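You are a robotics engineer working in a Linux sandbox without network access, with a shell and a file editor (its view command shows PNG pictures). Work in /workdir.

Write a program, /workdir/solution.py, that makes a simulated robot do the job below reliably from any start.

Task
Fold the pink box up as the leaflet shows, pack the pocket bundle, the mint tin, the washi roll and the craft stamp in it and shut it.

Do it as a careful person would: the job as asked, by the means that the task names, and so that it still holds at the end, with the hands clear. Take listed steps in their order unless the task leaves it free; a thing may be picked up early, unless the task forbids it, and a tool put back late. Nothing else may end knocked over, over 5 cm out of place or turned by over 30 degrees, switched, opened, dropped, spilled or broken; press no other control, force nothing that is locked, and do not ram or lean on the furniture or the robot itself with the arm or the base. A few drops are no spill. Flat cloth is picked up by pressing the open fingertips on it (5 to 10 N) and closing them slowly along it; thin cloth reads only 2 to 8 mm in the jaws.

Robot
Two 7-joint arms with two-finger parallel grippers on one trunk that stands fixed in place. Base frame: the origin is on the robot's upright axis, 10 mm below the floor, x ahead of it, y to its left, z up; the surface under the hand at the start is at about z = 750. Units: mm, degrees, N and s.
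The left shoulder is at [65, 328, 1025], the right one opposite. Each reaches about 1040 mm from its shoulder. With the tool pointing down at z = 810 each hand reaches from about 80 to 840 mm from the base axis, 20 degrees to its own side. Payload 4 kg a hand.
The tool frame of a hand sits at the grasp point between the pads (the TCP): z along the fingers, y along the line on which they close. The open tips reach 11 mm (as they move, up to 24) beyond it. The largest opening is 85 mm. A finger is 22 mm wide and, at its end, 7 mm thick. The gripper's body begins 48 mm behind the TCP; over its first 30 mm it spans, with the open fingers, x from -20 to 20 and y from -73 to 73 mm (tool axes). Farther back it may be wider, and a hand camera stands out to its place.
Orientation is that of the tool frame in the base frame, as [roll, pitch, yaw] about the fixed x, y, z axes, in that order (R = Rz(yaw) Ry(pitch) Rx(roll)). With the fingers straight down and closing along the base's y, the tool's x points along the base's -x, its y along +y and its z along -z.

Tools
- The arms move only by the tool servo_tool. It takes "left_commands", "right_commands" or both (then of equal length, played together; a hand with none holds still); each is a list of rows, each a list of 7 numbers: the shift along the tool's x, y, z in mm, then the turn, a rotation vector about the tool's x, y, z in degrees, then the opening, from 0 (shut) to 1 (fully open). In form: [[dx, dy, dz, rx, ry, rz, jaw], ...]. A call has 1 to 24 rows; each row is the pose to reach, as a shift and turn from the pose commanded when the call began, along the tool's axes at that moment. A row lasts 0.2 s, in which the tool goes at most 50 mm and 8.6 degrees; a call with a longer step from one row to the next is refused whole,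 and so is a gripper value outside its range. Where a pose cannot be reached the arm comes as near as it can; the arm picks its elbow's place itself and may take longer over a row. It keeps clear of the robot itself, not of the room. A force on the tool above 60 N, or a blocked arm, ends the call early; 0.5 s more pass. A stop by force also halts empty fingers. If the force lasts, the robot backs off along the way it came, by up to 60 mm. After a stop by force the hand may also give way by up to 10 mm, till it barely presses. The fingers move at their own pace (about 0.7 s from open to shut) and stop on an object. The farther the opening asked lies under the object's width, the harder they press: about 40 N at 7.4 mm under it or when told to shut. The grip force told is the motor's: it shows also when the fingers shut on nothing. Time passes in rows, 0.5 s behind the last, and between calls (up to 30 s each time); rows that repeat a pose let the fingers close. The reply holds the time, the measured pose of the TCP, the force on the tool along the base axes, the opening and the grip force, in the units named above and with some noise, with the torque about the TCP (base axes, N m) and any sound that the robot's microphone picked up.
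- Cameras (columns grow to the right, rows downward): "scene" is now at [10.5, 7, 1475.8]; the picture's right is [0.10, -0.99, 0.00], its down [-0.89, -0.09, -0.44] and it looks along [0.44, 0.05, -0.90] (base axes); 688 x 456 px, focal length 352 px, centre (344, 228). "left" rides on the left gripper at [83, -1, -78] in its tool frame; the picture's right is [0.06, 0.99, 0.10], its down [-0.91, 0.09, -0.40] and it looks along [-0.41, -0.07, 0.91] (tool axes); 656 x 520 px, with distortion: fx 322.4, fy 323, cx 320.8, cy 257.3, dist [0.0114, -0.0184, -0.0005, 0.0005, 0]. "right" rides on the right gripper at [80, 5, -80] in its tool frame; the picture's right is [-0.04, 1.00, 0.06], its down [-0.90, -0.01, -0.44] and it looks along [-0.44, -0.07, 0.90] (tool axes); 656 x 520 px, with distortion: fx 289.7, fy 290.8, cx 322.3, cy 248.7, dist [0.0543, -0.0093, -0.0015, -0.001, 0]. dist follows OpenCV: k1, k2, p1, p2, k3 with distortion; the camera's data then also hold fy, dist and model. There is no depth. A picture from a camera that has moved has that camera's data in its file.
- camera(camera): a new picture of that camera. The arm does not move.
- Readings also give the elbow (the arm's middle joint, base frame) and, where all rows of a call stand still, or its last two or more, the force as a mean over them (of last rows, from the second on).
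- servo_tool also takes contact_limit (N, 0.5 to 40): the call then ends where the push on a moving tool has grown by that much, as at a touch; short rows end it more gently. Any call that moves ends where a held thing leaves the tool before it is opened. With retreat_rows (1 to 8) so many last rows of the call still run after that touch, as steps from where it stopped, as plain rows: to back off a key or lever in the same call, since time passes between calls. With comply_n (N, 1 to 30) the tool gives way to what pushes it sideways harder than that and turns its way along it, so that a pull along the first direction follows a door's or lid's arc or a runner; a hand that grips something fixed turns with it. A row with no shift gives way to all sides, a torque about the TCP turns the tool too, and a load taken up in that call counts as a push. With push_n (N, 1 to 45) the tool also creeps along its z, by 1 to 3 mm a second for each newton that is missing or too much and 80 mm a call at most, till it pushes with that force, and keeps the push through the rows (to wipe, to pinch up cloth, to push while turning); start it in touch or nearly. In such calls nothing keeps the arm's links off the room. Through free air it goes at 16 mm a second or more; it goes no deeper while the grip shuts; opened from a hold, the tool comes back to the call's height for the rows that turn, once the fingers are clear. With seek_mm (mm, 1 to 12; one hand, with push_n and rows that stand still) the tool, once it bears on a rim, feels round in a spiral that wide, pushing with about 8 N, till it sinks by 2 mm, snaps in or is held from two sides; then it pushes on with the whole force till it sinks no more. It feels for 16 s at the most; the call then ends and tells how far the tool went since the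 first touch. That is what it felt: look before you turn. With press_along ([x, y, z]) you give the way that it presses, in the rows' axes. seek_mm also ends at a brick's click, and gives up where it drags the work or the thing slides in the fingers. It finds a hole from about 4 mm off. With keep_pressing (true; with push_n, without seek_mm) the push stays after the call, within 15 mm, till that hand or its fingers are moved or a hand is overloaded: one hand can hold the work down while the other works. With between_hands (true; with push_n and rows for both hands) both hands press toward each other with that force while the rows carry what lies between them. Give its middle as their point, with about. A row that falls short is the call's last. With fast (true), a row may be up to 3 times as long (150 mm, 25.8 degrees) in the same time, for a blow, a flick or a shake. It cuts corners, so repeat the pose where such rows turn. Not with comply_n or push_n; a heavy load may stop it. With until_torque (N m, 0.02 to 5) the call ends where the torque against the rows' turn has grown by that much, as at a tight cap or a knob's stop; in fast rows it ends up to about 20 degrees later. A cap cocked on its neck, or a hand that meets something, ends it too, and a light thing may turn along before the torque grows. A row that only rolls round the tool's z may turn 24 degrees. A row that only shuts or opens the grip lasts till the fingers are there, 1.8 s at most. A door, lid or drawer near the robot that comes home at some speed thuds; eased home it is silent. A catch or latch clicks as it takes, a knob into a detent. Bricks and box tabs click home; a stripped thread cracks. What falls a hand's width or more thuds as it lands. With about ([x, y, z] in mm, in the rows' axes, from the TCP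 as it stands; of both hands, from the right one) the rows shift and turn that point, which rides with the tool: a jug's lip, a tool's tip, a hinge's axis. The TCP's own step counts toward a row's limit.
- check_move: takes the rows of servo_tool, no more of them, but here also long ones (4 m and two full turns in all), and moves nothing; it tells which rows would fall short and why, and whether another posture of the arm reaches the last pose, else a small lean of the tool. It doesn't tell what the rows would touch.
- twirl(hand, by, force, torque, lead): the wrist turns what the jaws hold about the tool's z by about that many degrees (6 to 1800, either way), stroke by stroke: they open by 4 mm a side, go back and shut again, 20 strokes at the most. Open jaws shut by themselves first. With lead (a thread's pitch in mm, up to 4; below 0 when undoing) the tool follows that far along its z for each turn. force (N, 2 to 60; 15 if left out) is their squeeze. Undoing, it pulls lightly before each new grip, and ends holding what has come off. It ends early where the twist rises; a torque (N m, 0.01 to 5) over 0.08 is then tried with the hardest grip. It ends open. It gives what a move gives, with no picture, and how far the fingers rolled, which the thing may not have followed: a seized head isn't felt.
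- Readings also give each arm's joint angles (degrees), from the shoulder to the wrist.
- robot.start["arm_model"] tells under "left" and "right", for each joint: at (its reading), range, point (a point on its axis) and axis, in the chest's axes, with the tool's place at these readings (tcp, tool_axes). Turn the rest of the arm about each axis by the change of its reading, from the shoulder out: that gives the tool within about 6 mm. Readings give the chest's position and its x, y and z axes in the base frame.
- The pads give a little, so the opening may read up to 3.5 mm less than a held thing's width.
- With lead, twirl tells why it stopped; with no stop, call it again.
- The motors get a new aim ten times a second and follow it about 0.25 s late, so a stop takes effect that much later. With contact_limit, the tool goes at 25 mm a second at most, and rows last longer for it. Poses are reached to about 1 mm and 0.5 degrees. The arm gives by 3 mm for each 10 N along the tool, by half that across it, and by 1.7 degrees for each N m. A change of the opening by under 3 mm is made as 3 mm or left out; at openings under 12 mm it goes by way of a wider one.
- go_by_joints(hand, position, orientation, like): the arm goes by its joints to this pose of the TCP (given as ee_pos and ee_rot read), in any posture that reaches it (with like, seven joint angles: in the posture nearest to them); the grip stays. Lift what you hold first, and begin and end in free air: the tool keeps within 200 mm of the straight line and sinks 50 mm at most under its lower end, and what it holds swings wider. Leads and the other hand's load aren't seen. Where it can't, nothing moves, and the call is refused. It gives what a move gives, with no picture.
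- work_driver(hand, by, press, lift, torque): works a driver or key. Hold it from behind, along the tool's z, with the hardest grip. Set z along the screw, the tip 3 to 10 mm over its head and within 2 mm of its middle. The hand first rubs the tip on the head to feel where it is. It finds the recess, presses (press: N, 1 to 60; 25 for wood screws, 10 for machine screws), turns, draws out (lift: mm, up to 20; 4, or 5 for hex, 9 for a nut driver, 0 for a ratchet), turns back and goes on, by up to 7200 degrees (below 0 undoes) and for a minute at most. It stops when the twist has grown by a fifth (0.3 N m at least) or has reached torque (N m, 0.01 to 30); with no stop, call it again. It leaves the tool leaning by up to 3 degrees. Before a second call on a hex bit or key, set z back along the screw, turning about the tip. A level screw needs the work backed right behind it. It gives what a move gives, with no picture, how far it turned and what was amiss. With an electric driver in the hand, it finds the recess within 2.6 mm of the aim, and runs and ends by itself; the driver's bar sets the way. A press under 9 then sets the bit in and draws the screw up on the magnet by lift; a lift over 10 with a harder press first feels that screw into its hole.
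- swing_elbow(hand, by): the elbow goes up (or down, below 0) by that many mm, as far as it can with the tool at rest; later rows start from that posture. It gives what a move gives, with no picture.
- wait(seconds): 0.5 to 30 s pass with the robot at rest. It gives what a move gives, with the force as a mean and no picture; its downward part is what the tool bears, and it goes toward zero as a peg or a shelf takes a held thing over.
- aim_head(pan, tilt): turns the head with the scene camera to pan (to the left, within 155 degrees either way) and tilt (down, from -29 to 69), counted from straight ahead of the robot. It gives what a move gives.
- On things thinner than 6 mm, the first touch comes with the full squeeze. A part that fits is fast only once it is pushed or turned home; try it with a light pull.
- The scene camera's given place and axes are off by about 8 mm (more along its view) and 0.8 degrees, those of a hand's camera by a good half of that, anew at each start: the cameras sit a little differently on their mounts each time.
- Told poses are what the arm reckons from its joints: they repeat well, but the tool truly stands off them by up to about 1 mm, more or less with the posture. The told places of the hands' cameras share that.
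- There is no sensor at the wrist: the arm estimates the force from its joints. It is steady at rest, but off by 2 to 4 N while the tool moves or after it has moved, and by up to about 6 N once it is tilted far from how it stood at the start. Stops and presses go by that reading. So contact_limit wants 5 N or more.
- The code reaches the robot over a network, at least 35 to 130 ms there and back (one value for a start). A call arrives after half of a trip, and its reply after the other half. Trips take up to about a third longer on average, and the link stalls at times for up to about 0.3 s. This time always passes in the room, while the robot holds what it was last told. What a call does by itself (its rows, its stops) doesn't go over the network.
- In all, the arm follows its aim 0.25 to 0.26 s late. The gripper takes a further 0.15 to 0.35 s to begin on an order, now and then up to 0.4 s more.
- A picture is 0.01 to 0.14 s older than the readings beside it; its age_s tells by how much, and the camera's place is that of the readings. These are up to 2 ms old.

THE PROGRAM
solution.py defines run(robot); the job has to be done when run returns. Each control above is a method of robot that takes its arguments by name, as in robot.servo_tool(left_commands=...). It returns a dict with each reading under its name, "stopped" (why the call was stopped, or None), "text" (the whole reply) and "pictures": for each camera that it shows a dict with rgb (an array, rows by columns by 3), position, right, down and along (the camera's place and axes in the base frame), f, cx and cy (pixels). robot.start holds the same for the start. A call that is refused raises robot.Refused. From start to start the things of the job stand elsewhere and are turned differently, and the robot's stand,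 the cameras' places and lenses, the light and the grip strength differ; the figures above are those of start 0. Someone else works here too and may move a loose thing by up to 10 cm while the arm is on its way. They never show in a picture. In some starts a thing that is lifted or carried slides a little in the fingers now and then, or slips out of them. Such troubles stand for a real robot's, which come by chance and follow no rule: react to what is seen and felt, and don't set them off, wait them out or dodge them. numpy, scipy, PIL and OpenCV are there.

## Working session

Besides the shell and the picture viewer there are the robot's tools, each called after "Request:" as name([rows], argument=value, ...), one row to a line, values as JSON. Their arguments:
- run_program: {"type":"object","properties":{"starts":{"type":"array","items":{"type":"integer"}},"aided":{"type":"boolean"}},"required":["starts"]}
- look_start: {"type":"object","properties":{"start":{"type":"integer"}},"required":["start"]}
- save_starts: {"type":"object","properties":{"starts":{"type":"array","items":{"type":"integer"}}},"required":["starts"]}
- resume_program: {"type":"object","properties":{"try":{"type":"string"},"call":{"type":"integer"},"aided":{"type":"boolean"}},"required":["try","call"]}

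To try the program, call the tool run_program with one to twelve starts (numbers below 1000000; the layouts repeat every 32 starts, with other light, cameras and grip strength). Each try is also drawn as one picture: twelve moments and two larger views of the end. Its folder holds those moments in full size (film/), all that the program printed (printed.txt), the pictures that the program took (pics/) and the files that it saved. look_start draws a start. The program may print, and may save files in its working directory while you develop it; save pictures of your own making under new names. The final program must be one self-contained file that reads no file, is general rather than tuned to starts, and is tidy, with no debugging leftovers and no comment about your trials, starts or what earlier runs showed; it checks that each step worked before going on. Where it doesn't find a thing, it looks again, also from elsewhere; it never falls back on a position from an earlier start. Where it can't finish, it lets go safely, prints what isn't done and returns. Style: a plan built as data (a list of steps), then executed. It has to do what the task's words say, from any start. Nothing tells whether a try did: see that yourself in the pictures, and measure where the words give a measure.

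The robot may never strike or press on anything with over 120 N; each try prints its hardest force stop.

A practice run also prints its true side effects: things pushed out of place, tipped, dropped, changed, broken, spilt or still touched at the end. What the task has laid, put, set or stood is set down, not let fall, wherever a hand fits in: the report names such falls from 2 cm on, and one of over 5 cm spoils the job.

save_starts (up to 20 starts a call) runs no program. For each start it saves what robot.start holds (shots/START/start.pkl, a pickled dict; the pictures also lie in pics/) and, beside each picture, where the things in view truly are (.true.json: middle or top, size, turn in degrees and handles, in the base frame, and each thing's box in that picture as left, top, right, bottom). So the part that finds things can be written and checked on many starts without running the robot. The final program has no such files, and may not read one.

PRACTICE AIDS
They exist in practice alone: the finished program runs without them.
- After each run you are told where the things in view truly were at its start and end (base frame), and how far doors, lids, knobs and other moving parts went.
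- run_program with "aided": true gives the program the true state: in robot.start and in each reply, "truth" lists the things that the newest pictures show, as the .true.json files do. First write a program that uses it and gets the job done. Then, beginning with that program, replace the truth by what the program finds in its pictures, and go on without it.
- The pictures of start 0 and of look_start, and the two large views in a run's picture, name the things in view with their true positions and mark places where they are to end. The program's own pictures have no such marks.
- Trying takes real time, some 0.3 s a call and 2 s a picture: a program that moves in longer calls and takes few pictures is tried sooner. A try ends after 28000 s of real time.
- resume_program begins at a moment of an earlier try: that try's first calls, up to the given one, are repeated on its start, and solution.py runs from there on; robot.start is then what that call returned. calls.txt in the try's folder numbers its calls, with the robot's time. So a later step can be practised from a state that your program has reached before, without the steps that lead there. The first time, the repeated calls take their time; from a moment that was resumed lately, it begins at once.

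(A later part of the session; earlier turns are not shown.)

```bash
cd /workdir; python3 -c "
import json,numpy as np
for s in range(32):
    T={}
    for c in ['scene','left','right']:
        for t in json.load(open(f'shots/{s}/pics/000_{c}.true.json'))['things']: T[t['name']]=t
    b=T['pink box']
    print(s,b['centre'],b['yaw'],{k:v for k,v in T.get('leaflet',{}).items() if k not in ('box','name')})
    if s==13:
        for k,v in T.items(): print(v)
"
```

```text
0 [475.0, -96.0, 751.0] 148.0 {}
1 [500.0, -233.0, 733.0] 175.0 {}
2 [463.0, -190.0, 740.0] 171.0 {}
3 [444.0, -170.0, 737.0] 177.0 {}
4 [409.0, -300.0, 744.0] -175.0 {'centre': [752.0, -154.0, 875.0], 'size': [420.0, 193.0, 265.0], 'yaw': -92.0, 'tilt': 0, 'foot_top_z': [743.0, 1008.0]}
5 [615.0, -256.0, 733.0] -145.0 {}
6 [439.0, -292.0, 738.0] -158.0 {}
7 [679.0, -244.0, 735.0] 152.0 {}
8 [447.0, -147.0, 734.0] 173.0 {'centre': [730.0, -136.0, 866.0], 'size': [420.0, 193.0, 265.0], 'yaw': -96.0, 'tilt': 0, 'foot_top_z': [733.0, 998.0]}
9 [515.0, -243.0, 733.0] -172.0 {}
10 [427.0, -374.0, 739.0] 145.0 {}
11 [431.0, -239.0, 747.0] -172.0 {}
12 [476.0, -247.0, 749.0] -150.0 {}
13 [441.0, -158.0, 750.0] -180.0 {}
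{'name': 'pink box', 'centre': [441.0, -158.0, 750.0], 'size': [163.0, 153.0, 3.0], 'yaw': -180.0, 'tilt': 0, 'foot_top_z': [748.0, 751.0], 'box': [272, 148, 389, 266]}
{'name': 'pocket bundle', 'centre': [368.0, 78.0, 758.0], 'size': [57.0, 44.0, 20.0], 'yaw': -44.0, 'tilt': 0, 'foot_top_z': [748.0, 768.0], 'box': [484, 127, 555, 190]}
{'name': 'pink box inside', 'top': [441.0, -159.0, 751.0], 'size': [136.0, 116.0], 'yaw': -180.0}
{'name': 'mint tin', 'centre': [460.0, 119.0, 758.0], 'size': [47.0, 47.0, 20.0], 'yaw': 0.0, 'tilt': 0, 'foot_top_z': [748.0, 769.0], 'box': [508, 213, 554, 249]}
{'name': 'washi roll', 'centre': [431.0, 202.0, 757.0], 'size': [42.0, 42.0, 17.0], 'yaw': 45.0, 'tilt': 0, 'foot_top_z': [748.0, 765.0], 'box': [579, 193, 629, 229]}
{'name': 'craft stamp', 'centre': [327.0, 225.0, 758.0], 'size': [50.0, 28.0, 20.0], 'yaw': 48.0, 'tilt': 0, 'foot_top_z': [748.0, 768.0], 'box': [634, 91, 674, 146]}
{'name': 'pink box front wall', 'centre': [441.0, -56.0, 750.0], 'moves': 'turns', 'axis': [1.0, 0.0, 0.0], 'pivot': [441.0, -81.0, 750.0], 'now': -0.0, 'shut_open': [90.0, 0.0], 'box': [379, 149, 428, 268]}
{'name': 'pink box wall top', 'centre': [441.0, -29.0, 750.0], 'moves': 'turns', 'axis': [1.0, 0.0, 0.0], 'pivot': [441.0, -32.0, 750.0], 'now': -0.0, 'shut_open': [90.0, 0.0], 'box': [412, 153, 432, 266]}
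{'name': 'pink box left side', 'centre': [547.0, -157.0, 750.0], 'moves': 'turns', 'axis': [0.0, -1.0, 0.0], 'pivot': [523.0, -157.0, 750.0], 'now': -0.0, 'shut_open': [90.0, 0.0], 'box': [282, 262, 377, 294]}
{'name': 'pink box right side', 'centre': [335.0, -158.0, 750.0], 'moves': 'turns', 'axis': [0.0, 1.0, 0.0], 'pivot': [360.0, -158.0, 750.0], 'now': -0.0, 'shut_open': [90.0, 0.0], 'box': [271, 106, 391, 151]}
{'name': 'pink box inner wall', 'centre': [441.0, -1.0, 750.0], 'handles': [[441.0, 15.0, 750.0]], 'moves': 'turns', 'axis': [1.0, 0.0, 0.0], 'pivot': [441.0, -25.0, 750.0], 'now': 0.0, 'shut_open': [90.0, 0.0], 'box': [416, 153, 469, 265]}
{'name': 'pink box left front ear', 'centre': [547.0, -55.0, 750.0], 'handles': [[537.0, -32.0, 750.0]], 'moves': 'turns', 'axis': [1.0, 0.0, 0.0], 'pivot': [548.0, -84.0, 750.0], 'now': -0.0, 'shut_open': [90.0, 0.0], 'box': [374, 267, 416, 294]}
{'name': 'pink box right front ear', 'centre': [335.0, -56.0, 750.0], 'handles': [[339.0, -33.0, 750.0]], 'moves': 'turns', 'axis': [1.0, 0.0, 0.0], 'pivot': [334.0, -85.0, 750.0], 'now': -0.0, 'shut_open': [90.0, 0.0], 'box': [387, 108, 438, 149]}
{'name': 'pink box back wall', 'centre': [442.0, -259.0, 750.0], 'moves': 'turns', 'axis': [-1.0, 0.0, 0.0], 'pivot': [441.0, -234.0, 750.0], 'now': -0.0, 'shut_open': [90.0, 0.0], 'box': [235, 147, 280, 262]}
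{'name': 'pink box left back ear', 'centre': [548.0, -258.0, 750.0], 'handles': [[538.0, -279.0, 750.0]], 'moves': 'turns', 'axis': [-1.0, 0.0, 0.0], 'pivot': [548.0, -231.0, 750.0], 'now': 0.0, 'shut_open': [90.0, 0.0], 'box': [247, 262, 283, 289]}
{'name': 'pink box right back ear', 'centre': [336.0, -259.0, 750.0], 'handles': [[340.0, -280.0, 750.0]], 'moves': 'turns', 'axis': [-1.0, 0.0, 0.0], 'pivot': [335.0, -231.0, 750.0], 'now': 0.0, 'shut_open': [90.0, 0.0], 'box': [228, 107, 274, 146]}
14 [423.0, -67.0, 734.0] 170.0 {}
15 [402.0, -129.0, 733.0] -159.0 {}
16 [483.0, -19.0, 746.0] 166.0 {}
17 [408.0, -230.0, 751.0] 175.0 {'centre': [707.0, -197.0, 883.0], 'size': [420.0, 193.0, 265.0], 'yaw': -88.0, 'tilt': 0, 'foot_top_z': [750.0, 1015.0]}
18 [416.0, -175.0, 748.0] 136.0 {'centre': [698.0, -199.0, 879.0], 'size': [420.0, 193.0, 265.0], 'yaw': -95.0, 'tilt': 0, 'foot_top_z': [746.0, 1012.0]}
19 [527.0, -198.0, 740.0] -172.0 {}
20 [447.0, -158.0, 732.0] -170.0 {}
21 [416.0, -172.0, 747.0] 177.0 {'centre': [774.0, -195.0, 879.0], 'size': [420.0, 193.0, 265.0], 'yaw': -104.0, 'tilt': 0, 'foot_top_z': [746.0, 1011.0]}
22 [467.0, -257.0, 738.0] -160.0 {}
23 [499.0, -379.0, 743.0] -162.0 {}
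24 [439.0, -307.0, 751.0] -175.0 {'centre': [749.0, -312.0, 882.0], 'size': [420.0, 193.0, 265.0], 'yaw': -99.0, 'tilt': 0, 'foot_top_z': [749.0, 1015.0]}
25 [465.0, -213.0, 741.0] 145.0 {'centre': [747.0, -313.0, 873.0], 'size': [420.0, 193.0, 265.0], 'yaw': -105.0, 'tilt': 0, 'foot_top_z': [740.0, 1005.0]}
26 [468.0, -2.0, 750.0] -162.0 {}
27 [509.0, -174.0, 745.0] -177.0 {}
28 [444.0, -238.0, 739.0] 172.0 {'centre': [717.0, -195.0, 870.0], 'size': [420.0, 193.0, 265.0], 'yaw': -95.0, 'tilt': 0, 'foot_top_z': [738.0, 1003.0]}
29 [482.0, -221.0, 751.0] -172.0 {}
30 [578.0, -211.0, 740.0] -153.0 {}
31 [349.0, -284.0, 737.0] 172.0 {'centre': [720.0, -244.0, 868.0], 'size': [420.0, 193.0, 265.0], 'yaw': -97.0, 'tilt': 0, 'foot_top_z': [735.0, 1001.0]}
```

View /workdir/v/m1.png

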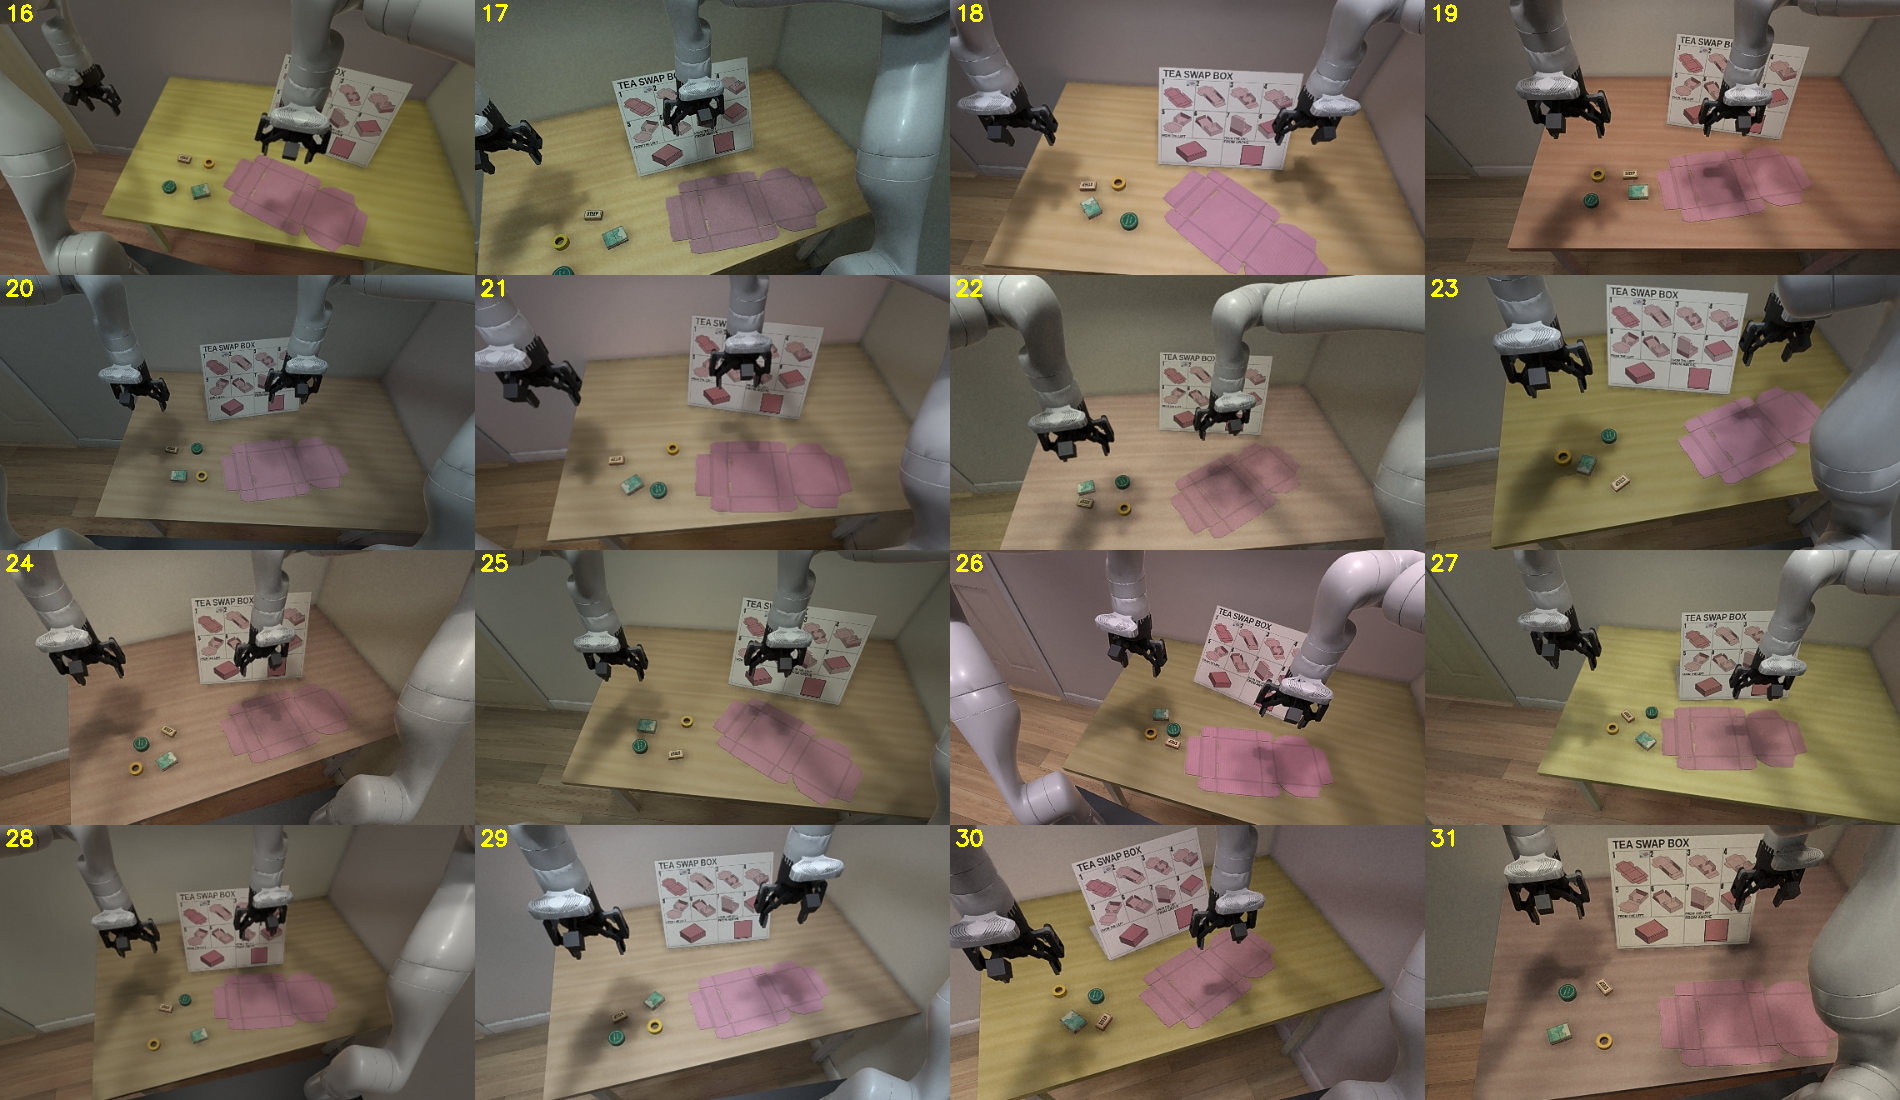

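```bash
mkdir -p /workdir/dev; cd /workdir; cat > dev/lib0.py <<'EOF'
import numpy as np, cv2, pickle, json
from scipy.spatial.transform import Rotation as Rot
from PIL import Image

def unit(v):
    v=np.asarray(v,float); return v/np.linalg.norm(v)
def rot(axis,deg): return Rot.from_rotvec(unit(axis)*np.radians(deg)).as_matrix()
DOWN=np.array([[-1.,0,0],[0,1,0],[0,0,-1]])
class Bot:
    def __init__(s,robot):
        s.r=robot; s.last=robot.start; s.p={}; s.R={}; s.j={}
        for h in ('left','right'):
            s.sync(h); s.j[h]=min(1,s.last[h+'_finger_gap']/85)
    def sync(s,h):
        s.p[h]=np.array(s.last[h+'_ee_pos'],float)
        s.R[h]=Rot.from_euler('xyz',s.last[h+'_ee_rot'],degrees=True).as_matrix()
    def move(s,h,p=None,R=None,j=None,v=40,w=8,hold=0,**kw):
        p=s.p[h] if p is None else np.array(p,float); R=s.R[h] if R is None else R
        if j is not None: s.j[h]=j
        p0,R0=s.p[h],s.R[h]
        rv=Rot.from_matrix(R0.T@R).as_rotvec()
        n=int(max(1,np.ceil(np.linalg.norm(p-p0)/v),np.ceil(np.degrees(np.linalg.norm(rv))/w)))
        P=[(p0+(p-p0)*k/n,R0@Rot.from_rotvec(rv*k/n).as_matrix()) for k in range(1,n+1)]
        P+=[P[-1]]*hold
        while P:
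            c,P=P[:24],P[24:]
            rows=[list(s.R[h].T@(a-s.p[h]))+list(np.degrees(Rot.from_matrix(s.R[h].T@B).as_rotvec()))+[s.j[h]] for a,B in c]
            s.last=s.r.servo_tool(**{h+'_commands':[[float(x) for x in r] for r in rows]},**kw)
            s.p[h],s.R[h]=c[-1]
            if s.last['stopped']:
                print('STOP',s.last['stopped']); s.sync(h); break
        return s.last
EOF
cat dev/lib0.py > solution.py; cat >> solution.py <<'EOF'
def run(robot):
    b=Bot(robot)
    out=[]
    def snap(c):
        r=robot.camera(camera=c); out.append(r); return r
    Z=rot([0,0,1],-14)
    n=Z@np.array([1,0,0.]); side=Z@np.array([0,1,0.])
    C=np.array([774,-195,879.])
    R=Z@rot([0,1,0],-35)@DOWN
    r=b.move('right',C-n*190+[0,0,110],R); print(r['text']); print(r.keys(), r['pictures'].keys())
    snap('right')
    for s in (-105,105):
        for dz,dn in ((110,55),(40,100)):
            b.move('right',C-n*dn+side*s+[0,0,dz],R); snap('right')
    b.move('right',C-n*250+[0,0,110],R)
    R=rot([0,1,0],25)@DOWN
    for y in (-50,-200,-400):
        b.move('right',[470,y,900],R); r=snap('right')
    print(r['text'])
    snap('scene')
    pickle.dump(out,open('out.pkl','wb'))
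EOF
```

```text
(no output)
```

Request:
run_program(starts=[21], aided=true)

```text
start 21: the program ran to its end; ended at 15 s after 18 calls; force stops 0; side effects: none; picture: runs/003_start21/film.png
truly, at the start (base frame, mm): pink box middle [416.0, -172.0, 747.0], turned 177.0 degrees; pocket bundle middle [392.0, 211.0, 755.0], turned 126.0 degrees; pink box inside top [416.0, -174.0, 749.0], turned 177.0 degrees; mint tin middle [368.0, 126.0, 757.0], turned 10.0 degrees; washi roll middle [523.0, 84.0, 755.0], turned 19.0 degrees; craft stamp middle [487.0, 272.0, 756.0], turned 93.0 degrees; pink box left front ear middle [527.0, -75.0, 747.0], turned to -0.0 degrees (shut 90.0, open 0.0); pink box left side middle [522.0, -177.0, 747.0], turned to -0.0 degrees (shut 90.0, open 0.0); pink box front wall middle [421.0, -71.0, 747.0], turned to -0.0 degrees (shut 90.0, open 0.0); pink box wall top middle [423.0, -43.0, 747.0], turned to -0.0 degrees (shut 90.0, open 0.0); pink box inner wall middle [424.0, -15.0, 747.0], turned to 0.0 degrees (shut 90.0, open 0.0); leaflet middle [774.0, -195.0, 879.0], turned -104.0 degrees; pink box left back ear middle [517.0, -278.0, 747.0], turned to 0.0 degrees (shut 90.0, open 0.0); pink box back wall middle [411.0, -273.0, 747.0], turned to -0.0 degrees (shut 90.0, open 0.0); pink box right front ear middle [315.0, -64.0, 747.0], turned to -0.0 degrees (shut 90.0, open 0.0); pink box right side middle [310.0, -167.0, 747.0], turned to -0.0 degrees (shut 90.0, open 0.0)
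truly, at the end (base frame, mm): pink box middle [416.0, -172.0, 747.0], turned 177.0 degrees; pocket bundle middle [392.0, 211.0, 755.0], turned 126.0 degrees; pink box inside top [416.0, -174.0, 749.0], turned 177.0 degrees; mint tin middle [368.0, 126.0, 757.0], turned 10.0 degrees; washi roll middle [523.0, 84.0, 755.0], turned 19.0 degrees; craft stamp middle [487.0, 272.0, 756.0], turned 93.0 degrees; pink box left lid wing middle [502.0, -377.0, 747.0], turned to 0.0 degrees (shut 90.0, open 0.0); pink box lid middle [406.0, -369.0, 747.0], turned to 0.0 degrees (shut 90.0, open 0.0); pink box lid flap middle [402.0, -460.0, 747.0], turned to 0.0 degrees (shut 90.0, open 0.0); pink box left back ear middle [517.0, -278.0, 747.0], turned to 0.0 degrees (shut 90.0, open 0.0); pink box back wall middle [411.0, -273.0, 747.0], turned to -0.0 degrees (shut 90.0, open 0.0); pink box right lid wing middle [310.0, -367.0, 747.0], turned to 0.0 degrees (shut 90.0, open 0.0); pink box right back ear middle [305.0, -267.0, 747.0], turned to 0.0 degrees (shut 90.0, open 0.0); pink box left side middle [522.0, -177.0, 747.0], turned to -0.0 degrees (shut 90.0, open 0.0); pink box right side middle [310.0, -167.0, 747.0], turned to -0.0 degrees (shut 90.0, open 0.0); pink box left front ear middle [527.0, -75.0, 747.0], turned to -0.0 degrees (shut 90.0, open 0.0)
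truly, parts that move: pink box left front ear turns from 90 (shut) to 0 (open) degrees: -0 at the start, -0 to -0 on the way, -0 at the end; pink box left side turns from 90 (shut) to 0 (open) degrees: -0 at the start, -0 to -0 on the way, -0 at the end; pink box front wall turns from 90 (shut) to 0 (open) degrees: -0 at the start, -0 to -0 on the way, -0 at the end; pink box wall top turns from 90 (shut) to 0 (open) degrees: -0 at the start, -0 to -0 on the way, -0 at the end; pink box inner wall turns from 90 (shut) to 0 (open) degrees: 0 at the start, 0 to 0 on the way, 0 at the end; pink box left back ear turns from 90 (shut) to 0 (open) degrees: 0 at the start, 0 to 0 on the way, 0 at the end; pink box back wall turns from 90 (shut) to 0 (open) degrees: -0 at the start, -0 to -0 on the way, -0 at the end; pink box right front ear turns from 90 (shut) to 0 (open) degrees: -0 at the start, -0 to -0 on the way, -0 at the end
clock: 1.6
left_ee_pos: [448.5, 307.6, 1073.2]
left_ee_rot: [179.9, 0.0, 180.0]
left_force: [0.2, -0.1, -1.0]
left_ft_torque: [0.03, -0.07, 0.01]
left_finger_gap: 85.2
left_finger_force: 0.1
left_joint angles: [129.0, -43.1, 77.8, 90.8, 42.5, 97.8, 131.4]
left_elbow: [246.0, 542.7, 1335.9]
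right_ee_pos: [590.0, -149.4, 989.8]
right_ee_rot: [179.8, 35.1, 166.0]
right_force: [0.9, 1.6, 1.7]
right_ft_torque: [-0.03, 0.25, -0.21]
right_finger_gap: 85.2
right_finger_force: 0.1
right_joint angles: [24.6, 22.6, -9.8, 100.8, 46.7, 40.8, 101.2]
right_elbow: [207.9, -268.0, 1413.8]
right joints allow a turn about the tool's z of: [360.0, -80.0]
chest position: [-0.1, 0.2, 1024.8]
chest axes: [[1.0, 0.0, 0.0], [0.0, 1.0, 0.0], [0.0, 0.0, 1.0]]
head pan, tilt: [-2.5, 58.8]
dict_keys(['stopped', 'text', 'clock', 'left_ee_pos', 'left_ee_rot', 'left_force', 'left_ft_torque', 'left_finger_gap', 'left_finger_force', 'left_joint angles', 'left_elbow', 'right_ee_pos', 'right_ee_rot', 'right_force', 'right_ft_torque', 'right_finger_gap', 'right_finger_force', 'right_joint angles', 'right_elbow', "right joints allow a turn about the tool's z of", 'chest position', 'chest axes', 'head pan, tilt', 'truth', 'pictures']) dict_keys([])
taken
```

```bash
cd /workdir; ls -R runs/003_start21; cat runs/003_start21/calls.txt | cut -c1-200; cat > dev/mont.py <<'EOF'
import sys,numpy as np,cv2
# usage: mont.py out cols scale rot180 files...
out,cols,sc,r=sys.argv[1],int(sys.argv[2]),float(sys.argv[3]),int(sys.argv[4])
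ims=[]
for f in sys.argv[5:]:
    im=cv2.imread(f)
    if r and 'scene' not in f: im=im[::-1,::-1].copy()
    im=cv2.resize(im,None,fx=sc,fy=sc,interpolation=cv2.INTER_AREA if sc<1 else cv2.INTER_CUBIC)
    cv2.putText(im,f.split('/')[-1][:-4],(5,15),0,0.5,(0,255,255),1)
    ims.append(im)
H=max(i.shape[0] for i in ims);W=max(i.shape[1] for i in ims)
rows=(len(ims)+cols-1)//cols
M=np.zeros((rows*H,cols*W,3),np.uint8)
for k,i in enumerate(ims): M[k//cols*H:k//cols*H+i.shape[0],k%cols*W:k%cols*W+i.shape[1]]=i
cv2.imwrite(out,M)
EOF
python3 dev/mont.py v/a.png 2 1.4 1 $(ls runs/003_start21/pics/*right.png | sed -n 2,6p)
```

```text
runs/003_start21:
calls.txt
film
film.png
out.pkl
pics
printed.txt
solution.py

runs/003_start21/film:
00_0s.png
01_0s.png
02_6s.png
03_6s.png
04_6s.png
05_11s.png
06_11s.png
07_14s.png
08_14s.png
09_14s.png
10_15s.png
11_15s.png

runs/003_start21/pics:
000_left.json
000_left.png
000_right.json
000_right.png
000_scene.json
000_scene.png
002_right.json
002_right.png
004_right.json
004_right.png
006_right.json
006_right.png
009_right.json
009_right.png
011_right.json
011_right.png
015_right.json
015_right.png
017_right.json
017_right.png
019_right.json
019_right.png
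020_scene.json
020_scene.png
1 1.6 s servo_tool
2 1.6 s camera
3 3.2 s servo_tool
4 3.3 s camera
5 4.4 s servo_tool
6 4.5 s camera
7 6.2 s servo_tool
8 6.3 s camera
9 7.4 s servo_tool
10 7.5 s camera
11 9.2 s servo_tool
12 11.3 s servo_tool
13 11.4 s camera
14 12.8 s servo_tool
15 12.8 s camera
16 14.4 s servo_tool
17 14.4 s camera
18 14.5 s camera
```

View /workdir/v/a.png

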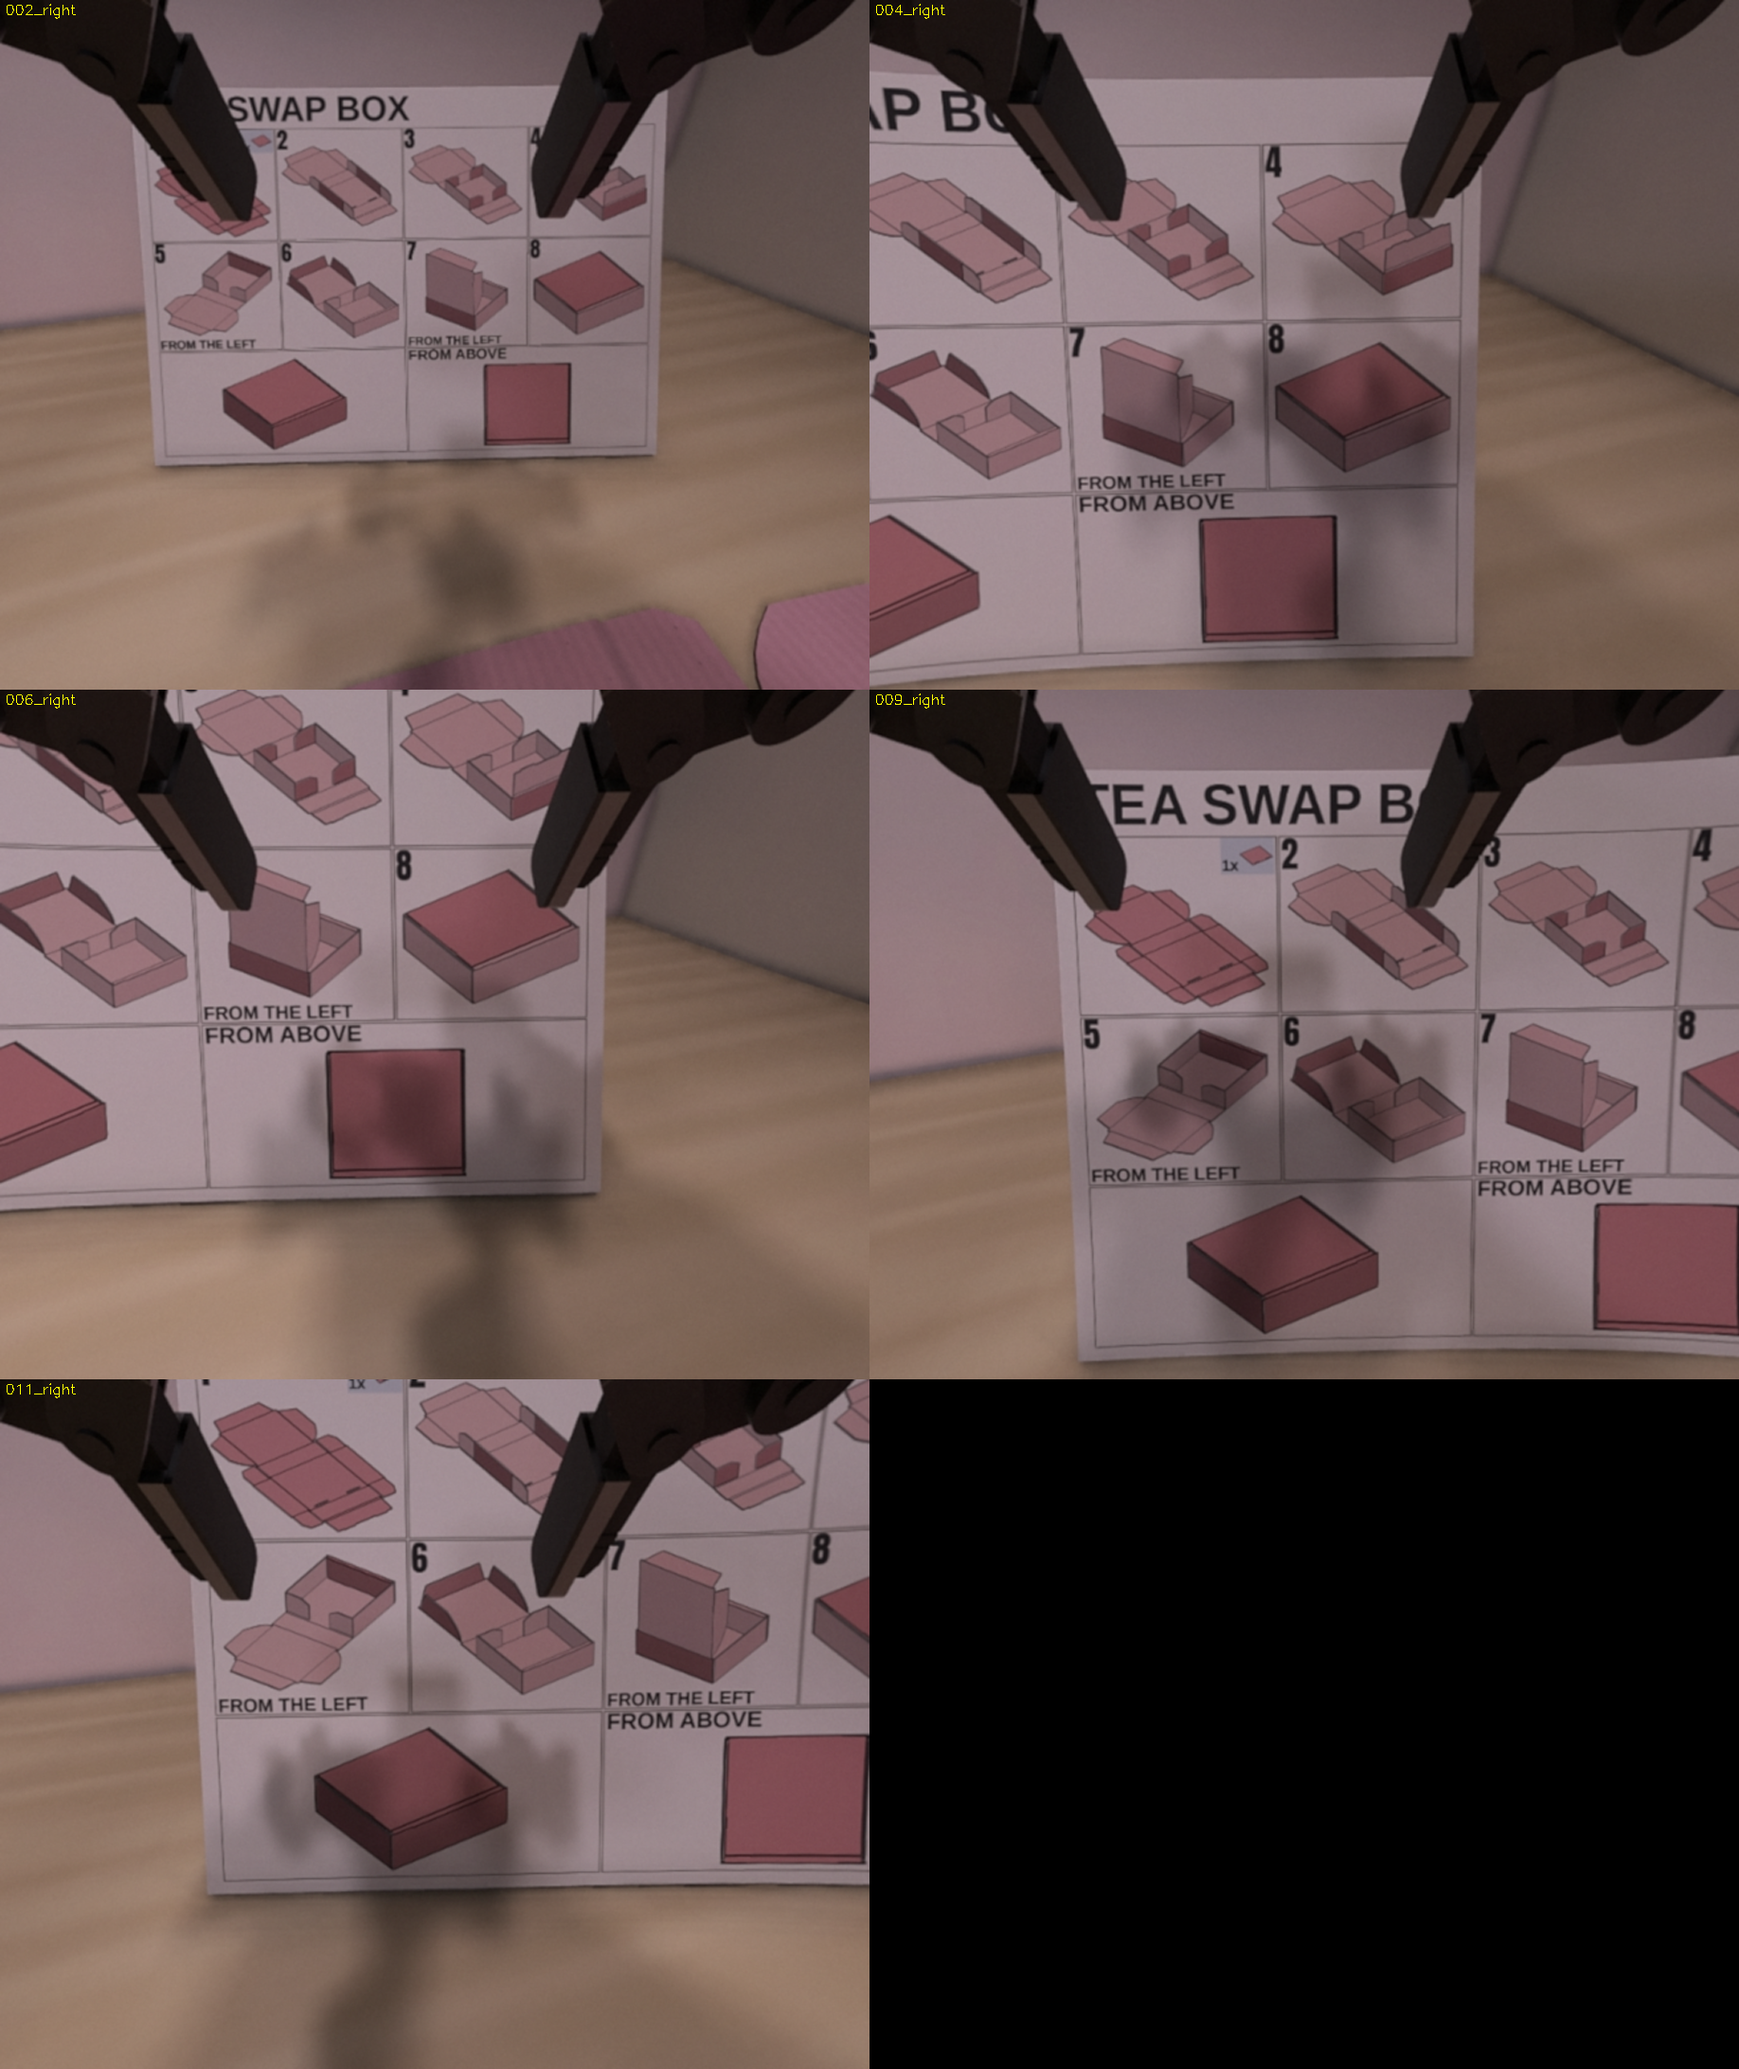

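```bash
cd /workdir; cat > dev/ortho.py <<'EOF'
import pickle,numpy as np,cv2
out=pickle.load(open('runs/003_start21/out.pkl','rb'))
T={}
for r in out:
    tr=r['truth']
    for t in (tr['things'] if isinstance(tr,dict) else tr): T[t['name']]=t
c=np.array(T['pink box']['centre']); 
a=np.array(T['pink box inner wall']['pivot'])-np.array(T['pink box lid flap']['pivot']); a/=np.linalg.norm(a)
ex=np.array([a[1],-a[0],0]); ey=a
c=(np.array(T['pink box front wall']['pivot'])+np.array(T['pink box back wall']['pivot']))/2
print(c,ex,ey)
def L(p): d=np.array(p)-c; return np.round([d@ex,d@ey,d[2]],1)
for k,t in T.items():
    if 'pivot' in t: print(k,'c',L(t['centre']),'piv',L(t['pivot']),t['axis'],[L(h) for h in t.get('handles',[])],t['shut_open'])
def proj(p,P):
    d=P-p['position']; x=d@p['right']/(d@p['along']); y=d@p['down']/(d@p['along'])
    k1,k2,p1,p2,k3=p.get('dist',[0]*5); r2=x*x+y*y; f=1+k1*r2+k2*r2*r2
    xd=x*f+2*p1*x*y+p2*(r2+2*x*x); yd=y*f+p1*(r2+2*y*y)+2*p2*x*y
    return xd*p['f']+p['cx'],yd*p.get('fy',p['f'])+p['cy']
ims=[]
S=3.5
for r,(y0,y1) in zip(out[5:8],[(0,220),(-160,60),(-340,-120)]):
    p=r['pictures']['right']
    Y,X=np.meshgrid(np.arange(y1,y0,-1/S),np.arange(145,-145,-1/S))
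    P=c+X[...,None]*ex+Y[...,None]*ey+[0,0,1.5]
    u,v=proj(p,P)
    im=cv2.remap(p['rgb'][...,::-1].copy(),u.astype('f4'),v.astype('f4'),cv2.INTER_CUBIC)
    im=cv2.convertScaleAbs(im,alpha=1.5)
    for y in range(y0,y1,20):
        cv2.line(im,(int((y1-y)*S),0),(int((y1-y)*S),8),(0,255,255)); cv2.putText(im,str(y),(int((y1-y)*S)-15,20),0,0.4,(0,0,0))
    for x in range(-140,141,20):
        cv2.line(im,(0,int((145-x)*S)),(8,int((145-x)*S)),(0,255,255)); cv2.putText(im,str(x),(10,int((145-x)*S)+4),0,0.4,(0,0,0))
    ims.append(im)
cv2.imwrite('v/a.png',np.hstack(ims))
EOF
python3 dev/ortho.py
```

```text
[ 416.  -171.5  747. ] [ 0.99875234 -0.04993762  0.        ] [0.04993762 0.99875234 0.        ]
pink box left side c [106.1  -0.2   0. ] piv [81.1 -0.4  0. ] [-0.05, -1.0, 0.0] [] [90.0, 0.0]
pink box left front ear c [106.  101.9   0. ] piv [106.5  72.9   0. ] [1.0, -0.05, 0.0] [array([ 95.9, 124.4,   0. ])] [90.0, 0.0]
pink box left back ear c [ 106.2 -101.3    0. ] piv [106.8 -73.3   0. ] [-1.0, 0.05, 0.0] [array([  96.2, -121.8,    0. ])] [90.0, 0.0]
pink box front wall c [ -0.  100.6   0. ] piv [ 0.2 76.6  0. ] [1.0, -0.05, 0.0] [] [90.0, 0.0]
pink box wall top c [  0.6 128.7   0. ] piv [ -0.3 125.6   0. ] [1.0, -0.05, 0.0] [] [90.0, 0.0]
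pink box inner wall c [  0.2 156.7   0. ] piv [  0.4 131.7   0. ] [1.0, -0.05, 0.0] [array([  0.4, 172.7,   0. ])] [90.0, 0.0]
pink box back wall c [ 1.000e-01 -1.016e+02  0.000e+00] piv [ -0.2 -76.6   0. ] [-1.0, 0.05, 0.0] [] [90.0, 0.0]
pink box left lid wing c [  96.2 -200.9    0. ] piv [  77.  -197.9    0. ] [-0.05, -1.0, 0.0] [array([ 109.7, -212.3,    0. ])] [90.0, 0.0]
pink box right side c [-106.1   -0.8    0. ] piv [-81.1  -0.5   0. ] [0.05, 1.0, 0.0] [] [90.0, 0.0]
pink box lid c [-1.000e-01 -1.978e+02  0.000e+00] piv [   0.3 -125.6    0. ] [-1.0, 0.05, 0.0] [] [90.0, 0.0]
pink box lid flap c [   0.4 -288.8    0. ] piv [   0.4 -268.8    0. ] [-1.0, 0.05, 0.0] [array([ 1.000e-01, -3.019e+02,  0.000e+00])] [90.0, 0.0]
pink box right front ear c [-106.2  102.3    0. ] piv [-106.8   73.3    0. ] [1.0, -0.05, 0.0] [array([-101.3,  124.6,    0. ])] [90.0, 0.0]
pink box right back ear c [-106.1 -100.9    0. ] piv [-106.4  -73.9    0. ] [-1.0, 0.05, 0.0] [array([-102. , -121.7,    0. ])] [90.0, 0.0]
pink box right lid wing c [ -96.1 -200.5    0. ] piv [ -77.2 -197.6    0. ] [0.05, 1.0, 0.0] [array([-109.5, -212.2,    0. ])] [90.0, 0.0]
```

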